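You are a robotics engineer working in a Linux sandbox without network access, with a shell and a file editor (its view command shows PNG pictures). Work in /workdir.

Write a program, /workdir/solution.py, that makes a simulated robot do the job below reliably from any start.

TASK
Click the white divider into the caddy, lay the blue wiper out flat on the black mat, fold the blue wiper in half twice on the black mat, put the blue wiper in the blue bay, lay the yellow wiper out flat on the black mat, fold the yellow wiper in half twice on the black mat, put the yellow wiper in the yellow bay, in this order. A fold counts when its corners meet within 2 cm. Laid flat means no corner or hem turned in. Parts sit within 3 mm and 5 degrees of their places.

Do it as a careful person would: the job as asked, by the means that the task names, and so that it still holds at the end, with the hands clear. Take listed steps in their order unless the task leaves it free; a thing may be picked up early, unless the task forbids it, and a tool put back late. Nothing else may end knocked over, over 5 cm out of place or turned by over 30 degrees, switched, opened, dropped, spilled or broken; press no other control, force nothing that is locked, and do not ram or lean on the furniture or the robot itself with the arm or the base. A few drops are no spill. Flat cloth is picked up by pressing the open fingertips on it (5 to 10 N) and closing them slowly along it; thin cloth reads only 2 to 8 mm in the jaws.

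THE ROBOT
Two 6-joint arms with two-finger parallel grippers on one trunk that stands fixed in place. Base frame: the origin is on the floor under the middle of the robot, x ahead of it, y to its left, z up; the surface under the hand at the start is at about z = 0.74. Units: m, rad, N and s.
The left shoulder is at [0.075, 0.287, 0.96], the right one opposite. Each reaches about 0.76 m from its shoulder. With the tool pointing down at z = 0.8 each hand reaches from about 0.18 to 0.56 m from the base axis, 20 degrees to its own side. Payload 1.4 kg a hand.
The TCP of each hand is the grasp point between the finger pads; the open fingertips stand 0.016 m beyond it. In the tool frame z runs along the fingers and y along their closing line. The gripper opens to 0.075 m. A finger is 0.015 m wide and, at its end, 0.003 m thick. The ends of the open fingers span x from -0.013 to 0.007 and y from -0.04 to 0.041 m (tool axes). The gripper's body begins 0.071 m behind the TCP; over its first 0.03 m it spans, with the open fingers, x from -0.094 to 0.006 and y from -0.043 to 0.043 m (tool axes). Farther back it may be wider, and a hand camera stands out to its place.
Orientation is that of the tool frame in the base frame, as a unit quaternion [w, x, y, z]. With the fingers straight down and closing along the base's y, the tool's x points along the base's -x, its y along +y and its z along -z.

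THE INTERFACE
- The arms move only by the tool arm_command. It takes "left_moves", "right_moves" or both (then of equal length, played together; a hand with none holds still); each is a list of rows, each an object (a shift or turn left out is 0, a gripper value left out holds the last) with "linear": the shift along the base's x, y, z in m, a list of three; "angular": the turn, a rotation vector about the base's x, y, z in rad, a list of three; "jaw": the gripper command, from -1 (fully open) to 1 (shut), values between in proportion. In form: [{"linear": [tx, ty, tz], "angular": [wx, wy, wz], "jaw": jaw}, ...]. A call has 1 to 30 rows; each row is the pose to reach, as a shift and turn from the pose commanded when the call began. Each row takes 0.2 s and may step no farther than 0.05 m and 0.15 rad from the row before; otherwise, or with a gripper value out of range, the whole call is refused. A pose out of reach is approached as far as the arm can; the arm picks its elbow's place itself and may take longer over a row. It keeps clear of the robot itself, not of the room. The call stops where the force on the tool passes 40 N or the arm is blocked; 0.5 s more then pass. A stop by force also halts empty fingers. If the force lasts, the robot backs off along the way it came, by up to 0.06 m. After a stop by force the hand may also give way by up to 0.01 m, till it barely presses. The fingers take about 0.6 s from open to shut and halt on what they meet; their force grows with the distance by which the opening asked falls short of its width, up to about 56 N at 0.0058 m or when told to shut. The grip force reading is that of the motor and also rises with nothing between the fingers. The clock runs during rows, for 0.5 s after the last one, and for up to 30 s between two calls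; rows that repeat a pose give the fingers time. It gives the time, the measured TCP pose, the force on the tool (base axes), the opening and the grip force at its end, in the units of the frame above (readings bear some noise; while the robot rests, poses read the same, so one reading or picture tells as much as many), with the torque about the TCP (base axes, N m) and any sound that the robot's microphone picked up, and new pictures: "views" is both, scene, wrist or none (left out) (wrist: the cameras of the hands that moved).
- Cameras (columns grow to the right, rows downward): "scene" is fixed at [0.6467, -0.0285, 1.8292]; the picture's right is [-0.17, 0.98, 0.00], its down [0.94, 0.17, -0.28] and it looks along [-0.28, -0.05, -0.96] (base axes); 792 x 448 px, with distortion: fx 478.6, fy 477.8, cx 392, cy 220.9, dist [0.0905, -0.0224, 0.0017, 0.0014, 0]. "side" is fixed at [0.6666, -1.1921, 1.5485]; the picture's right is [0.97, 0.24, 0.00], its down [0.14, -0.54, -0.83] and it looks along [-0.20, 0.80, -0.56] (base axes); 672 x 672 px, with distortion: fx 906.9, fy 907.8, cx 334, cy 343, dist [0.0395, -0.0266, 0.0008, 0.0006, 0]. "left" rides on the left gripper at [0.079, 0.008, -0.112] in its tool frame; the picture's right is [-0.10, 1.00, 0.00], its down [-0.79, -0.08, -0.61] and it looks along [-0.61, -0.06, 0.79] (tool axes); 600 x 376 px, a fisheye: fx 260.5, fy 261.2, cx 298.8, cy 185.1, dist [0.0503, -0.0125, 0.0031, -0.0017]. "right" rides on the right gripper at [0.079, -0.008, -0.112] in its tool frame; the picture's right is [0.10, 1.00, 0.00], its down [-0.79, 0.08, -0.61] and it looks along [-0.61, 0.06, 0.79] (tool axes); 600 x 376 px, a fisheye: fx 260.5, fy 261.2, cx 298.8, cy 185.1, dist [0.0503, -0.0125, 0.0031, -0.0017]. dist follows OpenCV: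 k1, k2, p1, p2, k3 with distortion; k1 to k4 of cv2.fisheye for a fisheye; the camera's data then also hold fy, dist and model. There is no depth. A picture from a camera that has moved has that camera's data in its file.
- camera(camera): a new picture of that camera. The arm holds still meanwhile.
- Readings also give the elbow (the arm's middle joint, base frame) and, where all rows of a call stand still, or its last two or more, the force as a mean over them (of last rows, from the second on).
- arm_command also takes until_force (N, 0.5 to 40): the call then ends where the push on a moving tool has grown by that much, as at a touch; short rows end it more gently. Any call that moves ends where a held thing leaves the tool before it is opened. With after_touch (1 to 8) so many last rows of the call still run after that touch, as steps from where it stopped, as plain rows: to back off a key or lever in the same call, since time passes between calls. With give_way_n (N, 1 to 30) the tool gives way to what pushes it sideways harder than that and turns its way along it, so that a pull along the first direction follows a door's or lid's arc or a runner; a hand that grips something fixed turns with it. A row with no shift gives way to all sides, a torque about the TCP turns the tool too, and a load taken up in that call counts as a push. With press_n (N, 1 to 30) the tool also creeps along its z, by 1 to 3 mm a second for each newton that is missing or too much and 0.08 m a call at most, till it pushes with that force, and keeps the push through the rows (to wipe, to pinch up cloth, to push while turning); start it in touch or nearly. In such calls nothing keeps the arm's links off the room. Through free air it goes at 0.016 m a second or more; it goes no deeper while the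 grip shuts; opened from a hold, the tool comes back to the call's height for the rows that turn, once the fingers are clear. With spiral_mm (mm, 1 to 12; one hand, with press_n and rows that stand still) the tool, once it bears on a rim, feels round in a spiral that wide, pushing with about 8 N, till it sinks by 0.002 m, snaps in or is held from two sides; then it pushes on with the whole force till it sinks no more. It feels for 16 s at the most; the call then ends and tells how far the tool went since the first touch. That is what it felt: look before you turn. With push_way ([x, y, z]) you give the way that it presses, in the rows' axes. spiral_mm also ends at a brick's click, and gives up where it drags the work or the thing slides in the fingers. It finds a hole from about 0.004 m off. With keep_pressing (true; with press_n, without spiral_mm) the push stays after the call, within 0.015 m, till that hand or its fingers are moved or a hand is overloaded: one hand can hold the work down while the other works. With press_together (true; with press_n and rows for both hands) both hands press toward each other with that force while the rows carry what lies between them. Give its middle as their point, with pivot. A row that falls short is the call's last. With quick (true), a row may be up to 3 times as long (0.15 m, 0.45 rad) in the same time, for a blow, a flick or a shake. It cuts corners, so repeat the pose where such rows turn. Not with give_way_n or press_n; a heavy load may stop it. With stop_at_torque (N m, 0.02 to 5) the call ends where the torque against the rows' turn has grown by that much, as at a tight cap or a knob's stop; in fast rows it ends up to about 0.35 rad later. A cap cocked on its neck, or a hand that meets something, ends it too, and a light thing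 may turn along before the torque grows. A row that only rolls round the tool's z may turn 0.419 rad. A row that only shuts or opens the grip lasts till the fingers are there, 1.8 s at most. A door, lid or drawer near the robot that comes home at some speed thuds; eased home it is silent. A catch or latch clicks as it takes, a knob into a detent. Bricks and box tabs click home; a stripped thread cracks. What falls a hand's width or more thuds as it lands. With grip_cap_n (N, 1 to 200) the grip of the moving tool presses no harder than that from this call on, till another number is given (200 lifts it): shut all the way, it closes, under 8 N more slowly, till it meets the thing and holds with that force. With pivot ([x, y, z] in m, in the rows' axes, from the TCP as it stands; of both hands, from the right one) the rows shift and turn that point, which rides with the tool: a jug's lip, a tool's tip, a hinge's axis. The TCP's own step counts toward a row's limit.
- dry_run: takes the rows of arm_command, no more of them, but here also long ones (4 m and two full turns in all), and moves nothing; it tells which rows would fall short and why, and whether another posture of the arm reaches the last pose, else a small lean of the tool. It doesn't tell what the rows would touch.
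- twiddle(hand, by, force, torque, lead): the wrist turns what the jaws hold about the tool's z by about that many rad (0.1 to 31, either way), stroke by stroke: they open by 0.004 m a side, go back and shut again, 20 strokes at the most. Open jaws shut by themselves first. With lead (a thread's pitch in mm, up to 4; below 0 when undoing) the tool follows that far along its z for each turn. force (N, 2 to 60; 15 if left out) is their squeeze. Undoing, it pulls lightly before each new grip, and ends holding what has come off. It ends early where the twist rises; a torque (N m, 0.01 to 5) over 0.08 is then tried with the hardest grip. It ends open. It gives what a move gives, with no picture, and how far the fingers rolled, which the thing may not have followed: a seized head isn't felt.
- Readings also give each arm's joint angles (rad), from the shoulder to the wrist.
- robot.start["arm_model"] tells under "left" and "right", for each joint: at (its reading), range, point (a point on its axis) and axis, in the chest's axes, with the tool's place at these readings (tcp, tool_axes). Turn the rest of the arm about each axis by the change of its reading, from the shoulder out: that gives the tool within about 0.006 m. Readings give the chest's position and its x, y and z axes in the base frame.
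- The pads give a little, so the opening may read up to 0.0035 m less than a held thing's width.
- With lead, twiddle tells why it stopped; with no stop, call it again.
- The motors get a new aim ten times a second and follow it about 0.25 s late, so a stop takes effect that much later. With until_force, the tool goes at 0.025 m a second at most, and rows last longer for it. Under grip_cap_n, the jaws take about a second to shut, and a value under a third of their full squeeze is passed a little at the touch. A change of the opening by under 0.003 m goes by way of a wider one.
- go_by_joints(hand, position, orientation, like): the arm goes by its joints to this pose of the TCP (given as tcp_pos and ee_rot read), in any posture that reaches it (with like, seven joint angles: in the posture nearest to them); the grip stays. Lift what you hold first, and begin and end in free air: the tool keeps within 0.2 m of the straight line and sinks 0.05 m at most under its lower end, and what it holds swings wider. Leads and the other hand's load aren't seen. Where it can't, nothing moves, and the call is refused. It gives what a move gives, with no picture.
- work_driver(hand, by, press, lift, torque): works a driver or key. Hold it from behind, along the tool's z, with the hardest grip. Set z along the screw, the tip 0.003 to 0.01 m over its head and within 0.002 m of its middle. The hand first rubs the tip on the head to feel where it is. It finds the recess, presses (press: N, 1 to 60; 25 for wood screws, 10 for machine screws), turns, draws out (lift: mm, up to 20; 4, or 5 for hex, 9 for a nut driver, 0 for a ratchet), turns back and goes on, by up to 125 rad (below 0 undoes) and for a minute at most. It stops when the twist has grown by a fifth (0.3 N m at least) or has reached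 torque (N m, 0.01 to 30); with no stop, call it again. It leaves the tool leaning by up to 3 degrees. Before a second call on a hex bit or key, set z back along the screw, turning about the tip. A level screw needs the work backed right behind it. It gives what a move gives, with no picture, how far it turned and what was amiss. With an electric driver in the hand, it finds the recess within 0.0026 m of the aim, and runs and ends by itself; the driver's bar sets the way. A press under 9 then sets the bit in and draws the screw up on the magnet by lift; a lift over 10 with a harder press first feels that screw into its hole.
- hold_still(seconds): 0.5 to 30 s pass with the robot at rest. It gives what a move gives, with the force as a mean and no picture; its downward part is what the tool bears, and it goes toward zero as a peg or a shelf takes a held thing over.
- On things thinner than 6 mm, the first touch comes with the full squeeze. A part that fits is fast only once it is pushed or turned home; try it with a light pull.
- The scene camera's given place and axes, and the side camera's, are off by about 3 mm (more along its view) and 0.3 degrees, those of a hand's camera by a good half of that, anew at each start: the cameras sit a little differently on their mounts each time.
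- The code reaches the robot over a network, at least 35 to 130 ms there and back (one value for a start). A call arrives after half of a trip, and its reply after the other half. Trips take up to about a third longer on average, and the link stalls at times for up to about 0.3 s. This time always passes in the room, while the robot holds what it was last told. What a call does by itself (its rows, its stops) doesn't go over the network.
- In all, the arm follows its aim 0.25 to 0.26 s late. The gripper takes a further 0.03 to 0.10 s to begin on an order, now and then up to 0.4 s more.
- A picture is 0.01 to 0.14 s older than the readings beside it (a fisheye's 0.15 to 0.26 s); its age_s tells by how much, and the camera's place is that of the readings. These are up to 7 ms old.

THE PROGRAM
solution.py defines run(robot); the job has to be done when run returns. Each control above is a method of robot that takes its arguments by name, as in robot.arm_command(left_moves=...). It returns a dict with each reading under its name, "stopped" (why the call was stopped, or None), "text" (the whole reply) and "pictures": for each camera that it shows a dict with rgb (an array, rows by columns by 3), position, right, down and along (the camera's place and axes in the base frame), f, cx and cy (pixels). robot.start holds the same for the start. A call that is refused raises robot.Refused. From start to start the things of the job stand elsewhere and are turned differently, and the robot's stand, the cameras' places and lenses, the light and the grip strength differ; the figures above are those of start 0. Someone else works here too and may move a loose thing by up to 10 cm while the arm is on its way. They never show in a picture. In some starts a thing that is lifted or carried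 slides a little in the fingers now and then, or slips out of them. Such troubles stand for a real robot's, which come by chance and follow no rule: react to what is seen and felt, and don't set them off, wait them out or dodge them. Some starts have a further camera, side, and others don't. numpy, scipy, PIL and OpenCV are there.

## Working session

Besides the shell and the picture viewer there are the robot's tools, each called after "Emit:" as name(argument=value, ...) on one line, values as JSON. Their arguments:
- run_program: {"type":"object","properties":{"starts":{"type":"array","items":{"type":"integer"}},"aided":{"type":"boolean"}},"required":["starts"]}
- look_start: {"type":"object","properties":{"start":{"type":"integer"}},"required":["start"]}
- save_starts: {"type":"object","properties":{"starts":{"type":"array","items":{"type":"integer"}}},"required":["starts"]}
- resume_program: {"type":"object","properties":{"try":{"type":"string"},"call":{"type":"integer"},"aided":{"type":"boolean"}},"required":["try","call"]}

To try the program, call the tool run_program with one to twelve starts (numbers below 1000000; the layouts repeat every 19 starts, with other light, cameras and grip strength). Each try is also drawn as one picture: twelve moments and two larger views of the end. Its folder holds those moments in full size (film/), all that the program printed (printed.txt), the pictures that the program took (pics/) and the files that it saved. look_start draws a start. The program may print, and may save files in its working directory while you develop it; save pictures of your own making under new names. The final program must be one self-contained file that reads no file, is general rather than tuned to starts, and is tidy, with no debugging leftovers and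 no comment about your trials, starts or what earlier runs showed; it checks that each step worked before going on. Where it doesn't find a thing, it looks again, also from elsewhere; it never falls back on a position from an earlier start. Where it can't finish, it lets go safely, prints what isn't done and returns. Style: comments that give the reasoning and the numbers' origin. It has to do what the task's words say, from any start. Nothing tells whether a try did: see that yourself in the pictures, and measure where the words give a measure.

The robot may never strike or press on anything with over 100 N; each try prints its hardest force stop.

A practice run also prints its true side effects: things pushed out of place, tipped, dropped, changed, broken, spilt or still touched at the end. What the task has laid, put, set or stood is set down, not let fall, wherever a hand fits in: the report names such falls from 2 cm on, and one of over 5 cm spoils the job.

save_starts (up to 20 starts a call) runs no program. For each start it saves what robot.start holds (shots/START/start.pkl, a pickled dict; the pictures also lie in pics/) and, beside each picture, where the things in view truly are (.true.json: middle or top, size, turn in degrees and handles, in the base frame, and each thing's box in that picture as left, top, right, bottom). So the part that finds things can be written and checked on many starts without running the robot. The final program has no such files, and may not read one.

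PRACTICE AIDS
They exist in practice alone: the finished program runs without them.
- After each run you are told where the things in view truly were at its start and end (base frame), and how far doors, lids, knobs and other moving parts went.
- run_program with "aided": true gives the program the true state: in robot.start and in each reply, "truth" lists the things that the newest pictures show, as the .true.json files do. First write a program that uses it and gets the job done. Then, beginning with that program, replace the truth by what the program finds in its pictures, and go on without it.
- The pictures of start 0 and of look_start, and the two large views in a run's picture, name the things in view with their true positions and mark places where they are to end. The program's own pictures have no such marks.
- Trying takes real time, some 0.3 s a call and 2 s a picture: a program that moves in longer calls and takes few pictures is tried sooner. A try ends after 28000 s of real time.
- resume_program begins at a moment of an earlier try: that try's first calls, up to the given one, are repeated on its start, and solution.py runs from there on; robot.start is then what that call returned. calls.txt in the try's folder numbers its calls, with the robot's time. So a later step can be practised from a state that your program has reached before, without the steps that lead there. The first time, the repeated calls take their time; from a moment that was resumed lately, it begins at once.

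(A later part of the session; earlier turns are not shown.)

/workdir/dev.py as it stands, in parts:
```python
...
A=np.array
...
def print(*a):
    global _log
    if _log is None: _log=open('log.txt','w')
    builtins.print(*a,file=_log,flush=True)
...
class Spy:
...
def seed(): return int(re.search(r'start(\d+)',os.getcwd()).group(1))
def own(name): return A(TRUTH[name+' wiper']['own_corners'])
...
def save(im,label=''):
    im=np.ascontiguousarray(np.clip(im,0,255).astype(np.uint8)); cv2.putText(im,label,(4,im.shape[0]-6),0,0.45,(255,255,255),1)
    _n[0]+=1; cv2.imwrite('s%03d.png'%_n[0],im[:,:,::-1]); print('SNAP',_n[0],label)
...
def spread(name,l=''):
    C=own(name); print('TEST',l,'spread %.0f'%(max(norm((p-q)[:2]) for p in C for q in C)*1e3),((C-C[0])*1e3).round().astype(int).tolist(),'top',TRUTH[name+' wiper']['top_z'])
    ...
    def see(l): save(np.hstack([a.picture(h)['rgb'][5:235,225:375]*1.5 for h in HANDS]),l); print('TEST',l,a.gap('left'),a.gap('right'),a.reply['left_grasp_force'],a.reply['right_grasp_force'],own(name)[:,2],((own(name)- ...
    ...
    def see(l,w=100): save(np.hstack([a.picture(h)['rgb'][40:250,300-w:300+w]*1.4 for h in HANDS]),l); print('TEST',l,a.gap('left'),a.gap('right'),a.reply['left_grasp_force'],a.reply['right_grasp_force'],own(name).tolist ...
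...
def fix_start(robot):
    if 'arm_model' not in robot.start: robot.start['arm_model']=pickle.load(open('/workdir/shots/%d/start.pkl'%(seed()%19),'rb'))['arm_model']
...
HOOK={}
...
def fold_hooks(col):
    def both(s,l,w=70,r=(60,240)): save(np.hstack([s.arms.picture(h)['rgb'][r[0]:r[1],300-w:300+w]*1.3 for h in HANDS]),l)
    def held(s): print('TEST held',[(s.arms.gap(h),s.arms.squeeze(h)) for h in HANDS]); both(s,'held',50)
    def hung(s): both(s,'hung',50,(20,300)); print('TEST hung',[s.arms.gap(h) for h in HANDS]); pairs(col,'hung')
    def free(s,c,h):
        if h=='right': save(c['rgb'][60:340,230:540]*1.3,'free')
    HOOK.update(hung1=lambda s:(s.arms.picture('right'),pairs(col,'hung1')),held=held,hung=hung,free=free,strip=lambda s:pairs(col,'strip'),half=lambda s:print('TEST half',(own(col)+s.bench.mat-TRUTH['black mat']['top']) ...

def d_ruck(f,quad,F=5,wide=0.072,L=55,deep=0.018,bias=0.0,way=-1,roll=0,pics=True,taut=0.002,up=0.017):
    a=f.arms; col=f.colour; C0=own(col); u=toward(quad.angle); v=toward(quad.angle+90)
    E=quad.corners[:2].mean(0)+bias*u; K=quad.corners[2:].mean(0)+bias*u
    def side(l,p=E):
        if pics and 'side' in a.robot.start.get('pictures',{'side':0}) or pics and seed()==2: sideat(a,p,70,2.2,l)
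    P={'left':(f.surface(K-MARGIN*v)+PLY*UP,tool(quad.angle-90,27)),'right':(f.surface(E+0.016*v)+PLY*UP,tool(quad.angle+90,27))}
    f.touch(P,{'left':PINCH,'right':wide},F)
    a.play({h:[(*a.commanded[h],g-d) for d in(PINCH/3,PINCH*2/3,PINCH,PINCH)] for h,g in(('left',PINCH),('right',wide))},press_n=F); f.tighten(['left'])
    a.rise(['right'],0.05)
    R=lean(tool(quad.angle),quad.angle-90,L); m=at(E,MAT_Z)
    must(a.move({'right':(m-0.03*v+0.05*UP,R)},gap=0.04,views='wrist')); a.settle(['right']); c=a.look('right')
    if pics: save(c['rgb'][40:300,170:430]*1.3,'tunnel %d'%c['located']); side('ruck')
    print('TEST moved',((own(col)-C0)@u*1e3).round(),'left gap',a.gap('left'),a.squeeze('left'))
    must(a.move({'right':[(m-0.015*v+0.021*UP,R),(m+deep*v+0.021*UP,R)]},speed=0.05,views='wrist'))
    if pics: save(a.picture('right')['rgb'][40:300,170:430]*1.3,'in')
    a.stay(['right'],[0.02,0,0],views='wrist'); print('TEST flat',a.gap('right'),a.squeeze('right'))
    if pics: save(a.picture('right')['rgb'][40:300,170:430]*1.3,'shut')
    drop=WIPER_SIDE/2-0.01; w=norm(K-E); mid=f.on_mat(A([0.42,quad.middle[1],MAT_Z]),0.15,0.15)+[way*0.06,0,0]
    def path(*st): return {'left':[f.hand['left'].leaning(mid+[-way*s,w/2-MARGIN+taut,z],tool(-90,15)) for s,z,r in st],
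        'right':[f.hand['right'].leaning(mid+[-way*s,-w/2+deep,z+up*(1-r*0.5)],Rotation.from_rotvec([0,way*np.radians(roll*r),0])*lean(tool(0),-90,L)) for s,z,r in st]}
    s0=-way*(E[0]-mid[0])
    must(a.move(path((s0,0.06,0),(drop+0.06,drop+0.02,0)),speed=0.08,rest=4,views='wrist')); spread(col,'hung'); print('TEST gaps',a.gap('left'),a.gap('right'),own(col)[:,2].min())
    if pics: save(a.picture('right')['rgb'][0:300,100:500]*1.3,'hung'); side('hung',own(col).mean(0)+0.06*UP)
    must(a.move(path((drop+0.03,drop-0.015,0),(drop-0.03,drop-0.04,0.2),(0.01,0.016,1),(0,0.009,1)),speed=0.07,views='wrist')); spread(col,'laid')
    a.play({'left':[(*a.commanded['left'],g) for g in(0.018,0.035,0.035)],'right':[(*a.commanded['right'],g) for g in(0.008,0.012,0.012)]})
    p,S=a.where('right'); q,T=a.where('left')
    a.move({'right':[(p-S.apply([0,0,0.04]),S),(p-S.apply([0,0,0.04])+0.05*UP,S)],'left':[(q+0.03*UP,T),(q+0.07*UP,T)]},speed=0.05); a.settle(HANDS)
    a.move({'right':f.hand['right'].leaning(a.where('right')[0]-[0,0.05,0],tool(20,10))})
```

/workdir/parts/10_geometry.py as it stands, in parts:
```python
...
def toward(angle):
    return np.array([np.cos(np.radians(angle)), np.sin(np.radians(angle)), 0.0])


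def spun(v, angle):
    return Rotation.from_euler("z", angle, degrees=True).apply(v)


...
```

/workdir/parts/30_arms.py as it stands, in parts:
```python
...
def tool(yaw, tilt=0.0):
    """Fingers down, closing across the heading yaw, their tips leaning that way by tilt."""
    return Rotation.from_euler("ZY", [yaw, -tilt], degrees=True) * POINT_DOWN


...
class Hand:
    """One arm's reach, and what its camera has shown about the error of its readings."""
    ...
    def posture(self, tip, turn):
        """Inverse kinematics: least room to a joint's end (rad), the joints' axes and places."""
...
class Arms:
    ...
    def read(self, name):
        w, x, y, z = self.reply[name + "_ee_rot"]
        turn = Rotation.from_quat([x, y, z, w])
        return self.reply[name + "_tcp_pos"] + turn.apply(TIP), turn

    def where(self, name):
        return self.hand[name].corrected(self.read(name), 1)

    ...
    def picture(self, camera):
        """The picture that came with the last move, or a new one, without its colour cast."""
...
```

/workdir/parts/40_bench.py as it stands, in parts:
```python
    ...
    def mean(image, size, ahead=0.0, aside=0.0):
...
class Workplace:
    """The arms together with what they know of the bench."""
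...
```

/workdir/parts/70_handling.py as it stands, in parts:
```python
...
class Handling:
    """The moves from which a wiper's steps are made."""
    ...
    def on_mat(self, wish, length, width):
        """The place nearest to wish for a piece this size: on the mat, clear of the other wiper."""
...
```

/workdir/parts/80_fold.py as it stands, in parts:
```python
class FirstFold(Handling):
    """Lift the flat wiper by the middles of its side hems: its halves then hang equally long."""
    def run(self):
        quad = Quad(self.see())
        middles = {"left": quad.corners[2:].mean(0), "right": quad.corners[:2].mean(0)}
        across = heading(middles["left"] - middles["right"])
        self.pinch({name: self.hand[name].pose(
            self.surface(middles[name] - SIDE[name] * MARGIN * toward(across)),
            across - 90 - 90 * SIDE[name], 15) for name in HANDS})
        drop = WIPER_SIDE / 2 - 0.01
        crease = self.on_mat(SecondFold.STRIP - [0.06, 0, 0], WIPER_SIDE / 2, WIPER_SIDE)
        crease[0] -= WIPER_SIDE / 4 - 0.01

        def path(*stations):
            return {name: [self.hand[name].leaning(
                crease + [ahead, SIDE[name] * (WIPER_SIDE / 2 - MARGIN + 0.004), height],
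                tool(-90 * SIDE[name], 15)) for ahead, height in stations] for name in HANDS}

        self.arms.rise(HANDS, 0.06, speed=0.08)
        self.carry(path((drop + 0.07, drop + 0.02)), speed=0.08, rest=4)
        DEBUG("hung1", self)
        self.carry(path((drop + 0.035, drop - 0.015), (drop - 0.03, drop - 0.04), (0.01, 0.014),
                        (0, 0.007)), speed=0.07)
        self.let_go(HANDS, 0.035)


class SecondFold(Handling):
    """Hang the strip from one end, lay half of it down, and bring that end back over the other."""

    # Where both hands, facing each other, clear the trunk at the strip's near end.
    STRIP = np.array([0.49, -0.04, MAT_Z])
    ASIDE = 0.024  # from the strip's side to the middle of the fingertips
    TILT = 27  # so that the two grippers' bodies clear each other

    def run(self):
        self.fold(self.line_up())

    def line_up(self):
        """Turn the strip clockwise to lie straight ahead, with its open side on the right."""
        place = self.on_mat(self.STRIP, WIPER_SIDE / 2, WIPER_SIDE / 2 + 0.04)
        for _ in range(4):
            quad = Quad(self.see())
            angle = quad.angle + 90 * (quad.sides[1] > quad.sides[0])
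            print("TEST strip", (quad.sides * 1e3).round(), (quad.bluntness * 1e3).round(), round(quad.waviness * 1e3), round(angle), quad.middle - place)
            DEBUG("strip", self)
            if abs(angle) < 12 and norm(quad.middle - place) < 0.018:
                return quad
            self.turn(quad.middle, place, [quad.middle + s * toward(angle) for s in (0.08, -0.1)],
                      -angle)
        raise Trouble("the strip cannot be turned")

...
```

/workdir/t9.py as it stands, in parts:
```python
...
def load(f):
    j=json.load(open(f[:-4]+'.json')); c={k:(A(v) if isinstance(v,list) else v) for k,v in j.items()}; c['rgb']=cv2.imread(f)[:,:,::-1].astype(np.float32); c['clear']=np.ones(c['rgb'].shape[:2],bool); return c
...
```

```bash
cd /workdir && ./lg '080' 260 '>>|Trouble|Error|TEST|line |look'
```

```text
17:06:45
== 080_start2 85 264.4 s
look l [-2.6 -1.5 -2.6] [-0.5 -1.1  2.6] change [-2.6 -1.5 -2.6] [-0.5 -1.1  2.6] sd 2.0
look r [ 0.8 -5.2  3.2] [3.6 9.7 4.3] change [ 0.8 -5.2  3.2] [3.6 9.7 4.3] sd 1.7
look r [-0.2 -6.5  2. ] [-1.3  4.  -5.3] change [ 0.2 -0.5 -0.5] [-1.3 -1.3 -2.7] sd 9.8
moved [-20.  17.  19. -19.] left gap 0.0049 12.5
flat 0.0028 22.8
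hung spread 28 [[0, 0, 0], [-21, -1, 13], [-27, -7, 14], [-4, -11, 23]] top 0.921
gaps 0.0043 0.0028 0.79
laid spread 30 [[0, 0, 0], [-23, -3, 3], [-28, -12, 0], [-5, 0, 3]] top 0.774
end spread 30 [[0, 0, 0], [-22, -2, 3], [-28, -10, 0], [-4, 1, 3]] top 0.767
```

View /workdir/tmp/a.png

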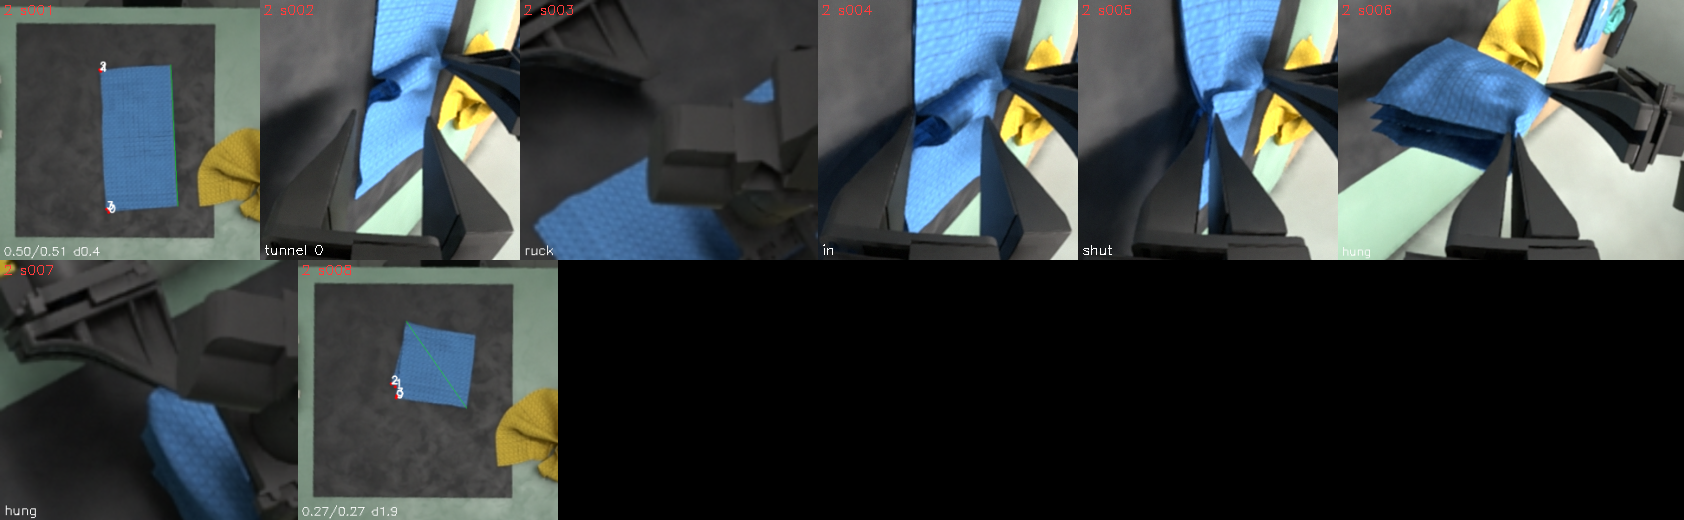

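```bash
cd /workdir && python3 - <<'E'
p='parts/80_fold.py'; s=open(p).read()
s=s.replace("""[quad.middle + s * toward(angle) for s in (0.08, -0.1)],
                      -angle)""","""quad.middle + spun([[0.07, 0.035, 0], [-0.09, -0.035, 0]], angle),
                      -angle)""")
s=s.replace("STRIP = np.array([0.49, -0.04, MAT_Z])","STRIP = np.array([0.45, -0.03, MAT_Z])").replace("SecondFold.STRIP - [0.06, 0, 0]","SecondFold.STRIP - [0.02, 0, 0]")
s=s.replace("place = self.on_mat(self.STRIP, WIPER_SIDE / 2, WIPER_SIDE / 2 + 0.04)","place = self.on_mat(self.STRIP, WIPER_SIDE, WIPER_SIDE / 2 + 0.04)")
open(p,'w').write(s)
p='dev.py'; s=open(p).read()
s=s.replace("a.gap('right'),own(col)[:,2].min())","a.gap('right'),((own(col).mean(0)-a.where('right')[0])*1e3).round())")
s=s.replace("; side('ruck')","").replace("; side('hung',own(col).mean(0)+0.06*UP)","")
s=s.replace("    if pics: save(a.picture('right')['rgb'][40:300,170:430]*1.3,'shut')\n","").replace("    if pics: save(c['rgb'][40:300,170:430]*1.3,'tunnel %d'%c['located'])\n","")
open(p,'w').write(s)
E
cat > solution.py <<'E'
import sys; sys.path.insert(0,'/workdir')
from dev import *
import dev
@guard
def run(robot):
    fix_start(robot); w=Workplace(robot); col='blue' if seed()<57 else 'yellow'; fold_hooks(col); del HOOK['hung1']
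    Handling.see=dev._see
    if seed()!=2: FirstFold(w,col).run()
    f=SecondFold(w,col); d_ruck(f,f.line_up(),bias=0.008,up=0.008,taut=0.008); dev.see(f); spread(col,'end')
E
```

```text
(no output)
```

Emit:
resume_program(try="078_start2", call=66, aided=true)

```text
start 2: the program ran to its end; ended at 287 s after 26 calls; force stops 0; side effects: none; picture: runs/081_start2/film.png
truly, at the start (base frame, m): white divider middle [0.424, -0.333, 0.771], turned 2.0 degrees; blue wiper middle [0.321, 0.248, 0.762], its own corners [[0.276, 0.338, 0.741], [0.282, 0.236, 0.741], [0.331, 0.142, 0.741], [0.39, 0.315, 0.743]], 30% lying open; black mat top [0.47, -0.09, 0.743], turned -90.0 degrees; blue bay top [0.356, -0.46, 0.744], turned -90.0 degrees; yellow wiper middle [0.576, 0.195, 0.758], its own corners [[0.566, 0.26, 0.741], [0.625, 0.181, 0.741], [0.621, 0.081, 0.744], [0.458, 0.233, 0.741]], 33% lying open; yellow bay top [0.544, -0.46, 0.744], turned -90.0 degrees; wiper caddy middle [0.45, -0.46, 0.758], turned -90.0 degrees
truly, at the end (base frame, m): white divider middle [0.424, -0.333, 0.771], turned 2.0 degrees; blue wiper middle [0.415, -0.04, 0.748], its own corners [[0.49, -0.098, 0.744], [0.454, -0.129, 0.751], [0.455, -0.134, 0.744], [0.473, -0.103, 0.748]], 28% lying open; black mat top [0.47, -0.09, 0.743], turned -90.0 degrees; blue bay top [0.356, -0.46, 0.744], turned -90.0 degrees; yellow wiper middle [0.576, 0.195, 0.758], its own corners [[0.566, 0.26, 0.741], [0.625, 0.181, 0.741], [0.621, 0.081, 0.744], [0.458, 0.233, 0.741]], 33% lying open; yellow bay top [0.544, -0.46, 0.744], turned -90.0 degrees; wiper caddy middle [0.45, -0.46, 0.758], turned -90.0 degrees; folded blue t-shirt middle [0.452, 0.801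, 0.769], turned -89.0 degrees
```

Emit:
resume_program(try="068_start63", call=32, aided=true)

```text
start 63: the program ran to its end; ended at 204 s after 34 calls; force stops 0; side effects: none; picture: runs/082_start63/film.png
truly, at the start (base frame, m): white divider middle [0.374, -0.18, 0.771], turned 0.0 degrees; blue wiper middle [0.258, 0.406, 0.758], its own corners [[0.194, 0.498, 0.741], [0.236, 0.398, 0.741], [0.264, 0.302, 0.741], [0.332, 0.482, 0.743]], 32% lying open; black mat top [0.42, 0.06, 0.743], turned -90.0 degrees; blue bay top [0.306, -0.31, 0.744], turned -90.0 degrees; yellow wiper middle [0.522, 0.423, 0.757], its own corners [[0.493, 0.494, 0.741], [0.582, 0.436, 0.741], [0.597, 0.344, 0.741], [0.404, 0.427, 0.741]], 34% lying open; yellow bay top [0.494, -0.31, 0.744], turned -90.0 degrees; wiper caddy middle [0.4, -0.31, 0.758], turned -90.0 degrees
truly, at the end (base frame, m): white divider middle [0.368, -0.194, 0.771], turned -4.0 degrees; blue wiper middle [0.258, 0.406, 0.758], its own corners [[0.194, 0.498, 0.741], [0.236, 0.398, 0.741], [0.264, 0.302, 0.741], [0.333, 0.481, 0.743]], 32% lying open; black mat top [0.42, 0.06, 0.743], turned -90.0 degrees; blue bay top [0.306, -0.31, 0.744], turned -90.0 degrees; yellow wiper middle [0.445, 0.013, 0.755], its own corners [[0.491, -0.078, 0.747], [0.465, -0.097, 0.753], [0.458, -0.019, 0.746], [0.541, 0.03, 0.744]], 31% lying open; yellow bay top [0.494, -0.31, 0.744], turned -90.0 degrees; wiper caddy middle [0.4, -0.31, 0.758], turned -90.0 degrees
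```

Emit:
resume_program(try="068_start42", call=26, aided=true)

```text
start 42: the program ran to its end; ended at 147 s after 19 calls; force stops 0; side effects: none; picture: runs/083_start42/film.png
truly, at the start (base frame, m): white divider middle [0.428, -0.382, 0.771], turned -3.0 degrees; blue wiper middle [0.319, 0.212, 0.76], its own corners [[0.259, 0.302, 0.741], [0.279, 0.21, 0.741], [0.308, 0.121, 0.741], [0.396, 0.278, 0.743]], 29% lying open; black mat top [0.47, -0.14, 0.743], turned -90.0 degrees; blue bay top [0.356, -0.51, 0.744], turned -90.0 degrees; yellow wiper middle [0.588, 0.162, 0.758], its own corners [[0.612, 0.222, 0.743], [0.636, 0.136, 0.741], [0.6, 0.046, 0.745], [0.488, 0.24, 0.741]], 32% lying open; yellow bay top [0.544, -0.51, 0.744], turned -90.0 degrees; wiper caddy middle [0.45, -0.51, 0.758], turned -90.0 degrees
truly, at the end (base frame, m): white divider middle [0.428, -0.382, 0.771], turned -3.0 degrees; blue wiper middle [0.453, -0.061, 0.745], its own corners [[0.604, -0.114, 0.744], [0.322, -0.136, 0.745], [0.318, -0.139, 0.744], [0.593, -0.114, 0.746]], 51% lying open; black mat top [0.47, -0.14, 0.743], turned -90.0 degrees; blue bay top [0.356, -0.51, 0.744], turned -90.0 degrees; yellow wiper middle [0.588, 0.162, 0.758], its own corners [[0.612, 0.222, 0.743], [0.636, 0.136, 0.741], [0.6, 0.046, 0.745], [0.488, 0.24, 0.741]], 32% lying open; yellow bay top [0.544, -0.51, 0.744], turned -90.0 degrees; wiper caddy middle [0.45, -0.51, 0.758], turned -90.0 degrees
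EXC
```

Emit:
resume_program(try="068_start75", call=31, aided=true)

```text
start 75: the program ran to its end; ended at 143 s after 14 calls; force stops 0; side effects: none; picture: runs/084_start75/film.png
truly, at the start (base frame, m): white divider middle [0.493, -0.229, 0.771], turned 6.0 degrees; blue wiper middle [0.366, 0.348, 0.76], its own corners [[0.303, 0.423, 0.741], [0.339, 0.343, 0.741], [0.39, 0.238, 0.741], [0.406, 0.426, 0.742]], 29% lying open; black mat top [0.52, 0.01, 0.743], turned -90.0 degrees; blue bay top [0.406, -0.36, 0.744], turned -90.0 degrees; yellow wiper middle [0.626, 0.246, 0.76], its own corners [[0.622, 0.319, 0.741], [0.69, 0.246, 0.743], [0.684, 0.135, 0.746], [0.54, 0.278, 0.741]], 32% lying open; yellow bay top [0.594, -0.36, 0.744], turned -90.0 degrees; wiper caddy middle [0.5, -0.36, 0.758], turned -90.0 degrees
truly, at the end (base frame, m): white divider middle [0.493, -0.229, 0.771], turned 6.0 degrees; blue wiper middle [0.366, 0.348, 0.76], its own corners [[0.303, 0.423, 0.741], [0.339, 0.343, 0.741], [0.39, 0.238, 0.741], [0.406, 0.426, 0.742]], 29% lying open; black mat top [0.52, 0.01, 0.743], turned -90.0 degrees; blue bay top [0.406, -0.36, 0.744], turned -90.0 degrees; yellow wiper middle [0.426, -0.029, 0.746], its own corners [[0.497, 0.109, 0.744], [0.499, 0.115, 0.751], [0.492, -0.17, 0.744], [0.467, -0.178, 0.744]], 49% lying open; yellow bay top [0.594, -0.36, 0.744], turned -90.0 degrees; wiper caddy middle [0.5, -0.36, 0.758], turned -90.0 degrees
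EXC
```

```bash
cd /workdir && ./lg '08[1-4]' 230 '>>|Trouble|Error|TEST (strip p|m|f|h|g|e)|line '
```

```text
17:18:08
== 081_start2 92 287.2 s
strip pairs [ 6.  4. -1.] [ 3.  2. -7.] top 0.753
>> right hand out of reach, approached as far as the arm can: row 3 (row 3: the arm would meet the other arm; short by 0.016 m and 0.0 rad)
>> right hand out of reach, approached as far as the arm can: row 1 (row 1: the arm would meet the other arm; short by 0.004 m and 0.0 rad)
strip pairs [ 6.  4. -1.] [ 3.  2. -5.] top 0.753
moved [-18.  20.  22. -18.] left gap 0.0049 9.1
flat 0.003 14.0
hung spread 57 [[0, 0, 0], [-17, -14, 0], [-27, -18, -5], [30, -15, 33]] top 0.912
gaps 0.0028 0.003 [ -19.  -31. -120.]
end spread 50 [[0, 0, 0], [-36, -31, 7], [-35, -36, 0], [-17, -5, 4]] top 0.765
== 082_start63 66 204.3 s
strip pairs [6. 3. 3.] [ 3.  7. -1.] top 0.753
strip pairs [ 4. -5.  3.] [5. 0. 2.] top 0.756
moved [-20.  22.  22. -18.] left gap 0.0031 56.1
flat 0.003 6.4
hung spread 172 [[0, 0, 0], [-91, -6, -22], [-154, 76, -57], [-7, 70, -53]] top 0.908
gaps 0.0026 0.003 [  -1.   14. -135.]
end spread 148 [[0, 0, 0], [-26, -19, 6], [-33, 59, -1], [50, 108, -3]] top 0.78
== 083_start42 45 146.9 s
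strip pairs [-1. 10. -1.] [-10.   5.   7.] top 0.758
strip pairs [11.  0. -2.] [4. 3. 1.] top 0.755
File "/workdir/dev.py", line 36, in g
File "solution.py", line 9, in run
File "/workdir/dev.py", line 296, in d_ruck
File "/workdir/parts/70_handling.py", line 87, in touch
File "/workdir/parts/10_geometry.py", line 25, in need
raise Trouble(otherwise)
dev.Trouble: it has been moved
== 084_start75 45 142.7 s
strip pairs [-2. -6. -7.] [25.  8.  0.] top 0.762
File "/workdir/dev.py", line 36, in g
File "solution.py", line 9, in run
File "/workdir/parts/80_fold.py", line 49, in line_up
File "/workdir/parts/70_handling.py", line 165, in turn
File "/workdir/parts/70_handling.py", line 157, in slide
File "/workdir/parts/70_handling.py", line 87, in touch
File "/workdir/parts/10_geometry.py", line 25, in need
raise Trouble(otherwise)
dev.Trouble: it has been moved
```

View /workdir/tmp/a.png

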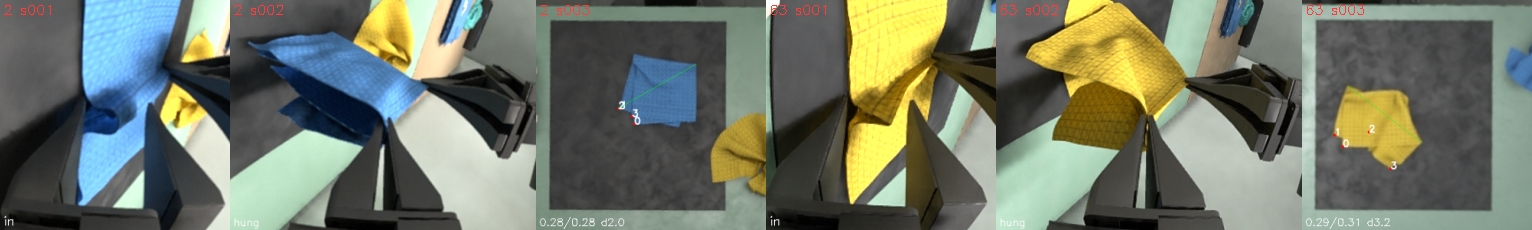

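```bash
cd /workdir && grep -h "still" runs/08[34]*/log.txt | tail -9 | tr '\n' ';'; echo; ls runs/082*/pics | grep right.png | tail -7 | tr '\n' ' '; grep "look r" runs/082*/log.txt | tail -3; python3 - <<'E'
import cv2,glob,numpy as np
f=sorted(glob.glob('/workdir/runs/082*/pics/*right.png'))[-5:-2]+[sorted(glob.glob('/workdir/runs/08%d*/pics/*left.png'%n))[-1] for n in(3,4)]+[sorted(glob.glob('/workdir/runs/084*/pics/*scene.png'))[-1]]
im=[cv2.imread(x) for x in f]
a=np.hstack([cv2.resize(i[50:290,170:400],None,fx=2,fy=2,interpolation=cv2.INTER_CUBIC) for i in im[:3]])
b=np.hstack([cv2.resize(i,(460,288)) for i in im[3:]])
cv2.imwrite('/workdir/tmp/a.png',np.vstack([a,b]))
E
```

```text
TEST still 0.0 0.0;TEST still 0.0 0.0;TEST still 0.0 0.0;TEST still 0.12 0.0;    need(self.still_there(arms.look(name), tip), "it has been moved");TEST still 0.0 0.0;TEST still 0.0 0.0;TEST still 0.12 0.0;    need(self.still_there(arms.look(name), tip), "it has been moved");
064_right.png 072_right.png 078_right.png 080_right.png 081_right.png 082_right.png 084_right.png    look r [-0.2  0.6 -0.6] [-0.9 -1.  -1.2] change [-0.  0. -0.] [ 0.1 -0.9 -0.6] sd 2.4
   look r [-0.2  0.7 -0.6] [-0.4 -1.2 -1.1] change [-0. -0. -0.] [ 0.4 -0.5 -0. ] sd 2.0
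   look r [ 0.   0.3 -0.6] [0.  0.1 3.8] change [ 0.1 -0.6 -0.1] [0.4 0.6 4.1] sd 1.2
```

View /workdir/tmp/a.png

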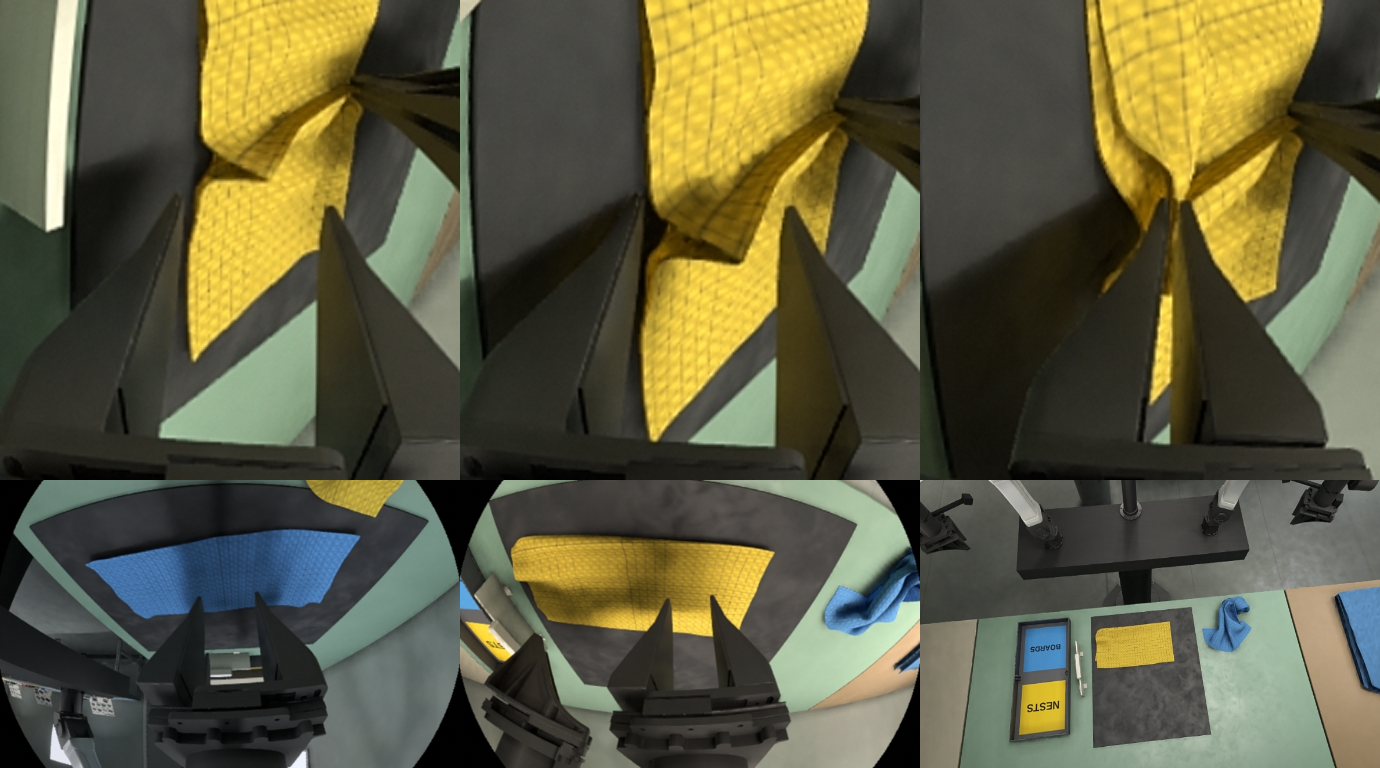

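```bash
cd /workdir && sed -n 1,129p parts/60_outline.py; python3 - <<'E'
import sys; sys.path.insert(0,'/workdir')
import os; os.chdir('/workdir/tmp')
from dev import *
import builtins
st=pickle.load(open('/workdir/shots/2/start.pkl','rb'))
for name in HANDS:
    h=Hand(name,st); S=SIDE[name]
    for yc in(-0.08,0,0.06):
        builtins.print(name,yc,[round(h.posture(A([x,yc+S*0.05,0.743+z]),tool(-90*S,t)*Rotation.from_euler('z',S*(90-th),degrees=True))[0],2) for x,z,t,th in[(0.33,.02,55,0),(0.39,.02,55,0),(0.37,.06,62,45),(0.38,.1,75,90),(0.45,.07,62,130),(0.48,.02,55,160),(0.48,.02,55,180),(0.52,.02,55,160),(0.55,.02,55,160)]])
E
```

```text
# ----------------------------------------------------------------------------------------------
# Seeing a wiper: a square of stiffish cloth, known by its colour and read by its outline.
# ----------------------------------------------------------------------------------------------

WIPER_SIDE, PLY = 0.285, 0.0025


def cloth_mask(view, colour):
    """Where a top view shows the colour, with the border halfway through the lens's blur."""
    red, _, blue = np.moveaxis(cv2.GaussianBlur(view.rgb, (0, 0), 1), -1, 0)
    # Blue cloth has about 0.45 of the ratio below, yellow 0.65, the table and the mat 0.
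    tint, least = (blue - red, 0.25) if colour == "blue" else (red - blue, 0.38)
    rough, blur = tint / (blue + red + 20) > least, round(0.003 / view.pitch)
    border = morph(rough, cv2.MORPH_GRADIENT, blur)
    full = cv2.dilate(tint, np.ones((2 * blur + 5,) * 2))
    return np.where(border, tint > 0.45 * full, rough) & view.seen


class Corner:
    """A corner of an outline, with the directions in which its two edges leave it."""

    def __init__(self, points, index):
        # The edges are read from 6 to 24 mm off the corner, where the lens has not rounded them.
        edges = [points[(index + s * np.arange(3, 13)) % len(points)] for s in (1, -1)]
        self.ahead, self.back = (unit(np.polyfit(np.arange(10), e, 1)[0]) for e in edges)
        self.index, self.tip = index, points[index]
        self.angle = (heading(self.back) - heading(self.ahead)) % 360
        self.inward = heading(self.ahead) + self.angle / 2
        normals = np.cross(UP, [self.ahead, self.back])
        offsets = [(e - self.tip) @ n for e, n in zip(edges, normals)]
        beyond = np.linalg.lstsq(normals, np.mean(offsets, 1), rcond=0.2)[0]
        self.tip = self.tip + beyond
        # A corner of the cloth itself is square and pointed; the end of a pleat is round.
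        self.doubt = (((self.angle - 90) / 22) ** 2 + (max(norm(beyond) - 0.002, 0) / 0.003) ** 2
                      + (np.std(offsets, 1).max() / 0.0008) ** 2)


class Outline:
    """What shows of a wiper from above."""

    STEP = 0.002

    def __init__(self, view, mask):
        self.view, self.mask = view, mask
        self.share = mask.sum() * (view.pitch / WIPER_SIDE) ** 2  # 1 when it lies flat
        self.middle = view.points[mask].mean(0)
        self.depth = cv2.distanceTransform(mask.astype(np.uint8), cv2.DIST_L2, 5) * view.pitch
        contours, _ = cv2.findContours(mask.astype(np.uint8), cv2.RETR_EXTERNAL,
                                       cv2.CHAIN_APPROX_NONE)
        ring = gaussian_filter1d(view.place(max(contours, key=len)), 1.5, axis=0, mode="wrap")
        way = np.cumsum(norm(ring - np.roll(ring, 1, axis=0), axis=1))
        self.points = np.column_stack([np.interp(np.arange(0, way[-1], self.STEP), way, axis,
                                                 period=way[-1]) for axis in ring.T])
        ahead, back = (np.roll(self.points, s, axis=0) - self.points for s in (-8, 8))
        self.bend = wrap(heading(ahead.T) - heading(-back.T))  # anticlockwise: above 0 if convex
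        peaks = (self.bend == maximum_filter1d(self.bend, 15, mode="wrap")) & (self.bend > 35)
        self.corners = [Corner(self.points, index) for index in np.flatnonzero(peaks)]

    @classmethod
    def find(cls, cam, bench, colour):
        """The wiper-sized patch of the colour nearest to the mat, outside the caddy, or None."""
        low, high = BENCH_LOW, BENCH_HIGH
        for pitch in (0.003, 0.001):
            view = TopView(cam, low, high, MAT_Z + PLY, pitch)
            mask = cloth_mask(view, colour) & (depth_inside(bench.caddy_outline(), view.points) < 0)
            _, labels = cv2.connectedComponents(morph(mask, cv2.MORPH_OPEN, 2).astype(np.uint8))
            shares = np.bincount(labels.ravel())[1:] * (pitch / WIPER_SIDE) ** 2
            sized = 1 + np.flatnonzero((shares > 0.08) & (shares < 1.2))
            distances = [norm(view.points[labels == label].mean(0) - bench.mat) for label in sized]
            if min(distances, default=1) > 0.6:  # beyond that, it is somebody else's cloth
                return None
            patch = labels == sized[np.argmin(distances)]
            low, high = view.points[patch].min(0) - 0.06, view.points[patch].max(0) + 0.06
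        return cls(view, binary_fill_holes(patch))

    def hems(self):
        """(doubt, corner, next corner) for stretches that may be a whole hem, likeliest first."""
        found = []
        for first, second in itertools.permutations(self.corners, 2):
            steps = (second.index - first.index) % len(self.points)
            short = WIPER_SIDE - steps * self.STEP  # waves take up some of its length
            if -0.03 < short < 0.15:
                bend = np.roll(self.bend, -first.index)[10:steps - 9]
                kinks = (min(bend.min(), 0) / 30) ** 2 + (max(bend.max(), 0) / 60) ** 2
                found.append((first.doubt + second.doubt + kinks + (short / 0.06) ** 2,
                              first, second))
        return sorted(found, key=lambda hem: hem[0])


class Quad:
    """The four-cornered figure that a spread or folded wiper's outline makes.

    Its corners run anticlockwise: near right, far right, far left, near left.
    """

    def __init__(self, outline):
        points = outline.points
        middle, size, angle = cv2.minAreaRect(points[:, :2].astype(np.float32))
        corners = np.roll(rectangle(at(middle, points[0, 2]), *size, angle),
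                          round(angle / 90), axis=0)
        for _ in range(2):
            corners = np.array([self._meeting(points, corners[i], corners[[i - 1, i - 3]])
                                for i in range(4)])
        self.corners, self.middle = corners, corners.mean(0)
        edges = np.roll(corners, -1, axis=0) - corners
        self.sides = norm(edges, axis=1)
        self.angle = np.average(wrap(heading(edges.T) - [0, 90, 180, 270]), weights=self.sides)
        apart = norm(points[:, None] - corners, axis=-1)
        outs = np.array([toward(self.angle + 90 * i - 135) for i in range(4)])
        reach, aside = points @ outs.T, points @ np.cross(UP, outs).T
        self.tips = points[reach.argmax(0)]
        # The outline's width 5 mm short of each tip: 15 mm with blur, twice that if turned in.
        self.bluntness = np.ma.array(aside, mask=reach < reach.max(0) - 0.005).ptp(0).filled()
        self.waviness = np.abs(depth_inside(corners, points[apart.min(1) > 0.025])).max(initial=0)

    @staticmethod
    def _meeting(points, corner, neighbours):
        """Where the two edges meet, read far enough from the corner to skip a turned-in tip."""
        normals, offsets = [], []
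        for along in map(unit, neighbours - corner):
            across = np.cross(UP, along)
            s, t = (points - corner) @ along, (points - corner) @ across
            near = (s > 0.022) & (s < 0.07) & (np.abs(t) < 0.8 * s)
            slope, offset = np.polyfit(s[near], t[near], 1) if near.sum() > 9 else (0, 0)
            normals.append(across - np.clip(slope, -0.5, 0.5) * along)
            offsets.append(offset)
        return corner + np.linalg.lstsq(normals, offsets, rcond=None)[0]


left -0.08 [np.float64(-0.14), np.float64(-0.25), np.float64(0.65), np.float64(0.8), np.float64(1.12), np.float64(0.79), np.float64(0.79), np.float64(0.45), np.float64(0.02)]
left 0 [np.float64(-0.43), np.float64(-0.54), np.float64(0.36), np.float64(0.73), np.float64(1.19), np.float64(0.88), np.float64(0.87), np.float64(0.56), np.float64(0.21)]
left 0.06 [np.float64(-0.78), np.float64(-0.84), np.float64(0.01), np.float64(0.77), np.float64(1.04), np.float64(0.87), np.float64(0.84), np.float64(0.54), np.float64(0.18)]
right -0.08 [np.float64(-0.93), np.float64(-0.96), np.float64(-0.13), np.float64(0.54), np.float64(0.94), np.float64(0.85), np.float64(0.82), np.float64(0.52), np.float64(0.14)]
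right 0 [np.float64(-0.43), np.float64(-0.54), np.float64(0.36), np.float64(0.73), np.float64(1.19), np.float64(0.88), np.float64(0.87), np.float64(0.56), np.float64(0.21)]
right 0.06 [np.float64(-0.2), np.float64(-0.31), np.float64(0.59), np.float64(0.77), np.float64(1.15), np.float64(0.83), np.float64(0.82), np.float64(0.5), np.float64(0.11)]
```

```bash
cd /workdir && python3 - <<'E'
import sys; sys.path.insert(0,'/workdir')
import os; os.chdir('/workdir/tmp')
from dev import *
import builtins
st=pickle.load(open('/workdir/shots/2/start.pkl','rb'))
h=Hand('left',st); S=1; builtins.print(h.base)
f=lambda yc,L,sg:[float(round(h.posture(A([x,yc+S*0.055,0.743+z]),tool(-90*S,t)*Rotation.from_euler('z',sg*S*(90-th),degrees=True))[0],2)) for x,z,t,th in L]
for yc in(-0.06,-0.03,0,0.03,0.06):
    builtins.print(yc,'ruck',f(yc,[(x,0.005,t,90) for x in(0.52,0.54,0.56) for t in(27,38)],1),'i',f(yc,[(0.52,.02,55,0),(0.545,.02,55,0),(0.45,.1,75,90),(0.36,.02,55,120),(0.36,.02,55,135),(0.36,.02,55,150)],-1),'ii',f(yc,[(0.37,.02,55,180),(0.4,.06,55,225),(0.45,.1,60,260),(0.5,.03,45,270),(0.55,.03,45,270),(0.5,.03,45,290)],1))
E
```

```text
[0.06 0.3  0.96]
-0.06 ruck [0.32, 0.56, 0.02, 0.37, -0.3, 0.09] i [0.49, 0.18, 1.09, 0.75, 0.54, 0.28] ii [1.05, 0.69, 0.09, 0.05, 0.09, -0.32]
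-0.03 ruck [0.46, 0.65, 0.24, 0.47, -0.3, 0.24] i [0.52, 0.23, 1.08, 0.7, 0.44, 0.18] ii [1.02, 0.8, 0.21, 0.13, 0.16, -0.24]
0 ruck [0.57, 0.72, 0.37, 0.55, 0.1, 0.34] i [0.54, 0.25, 1.08, 0.59, 0.33, 0.06] ii [1.0, 0.92, 0.34, 0.22, 0.24, -0.15]
0.03 ruck [0.65, 0.77, 0.47, 0.61, 0.24, 0.41] i [0.53, 0.24, 0.94, 0.46, 0.19, -0.09] ii [1.0, 1.05, 0.48, 0.31, 0.33, -0.05]
0.06 ruck [0.71, 0.77, 0.54, 0.64, 0.33, 0.45] i [0.5, 0.19, 0.68, 0.3, 0.03, -0.26] ii [1.02, 1.13, 0.63, 0.4, 0.41, 0.04]
```

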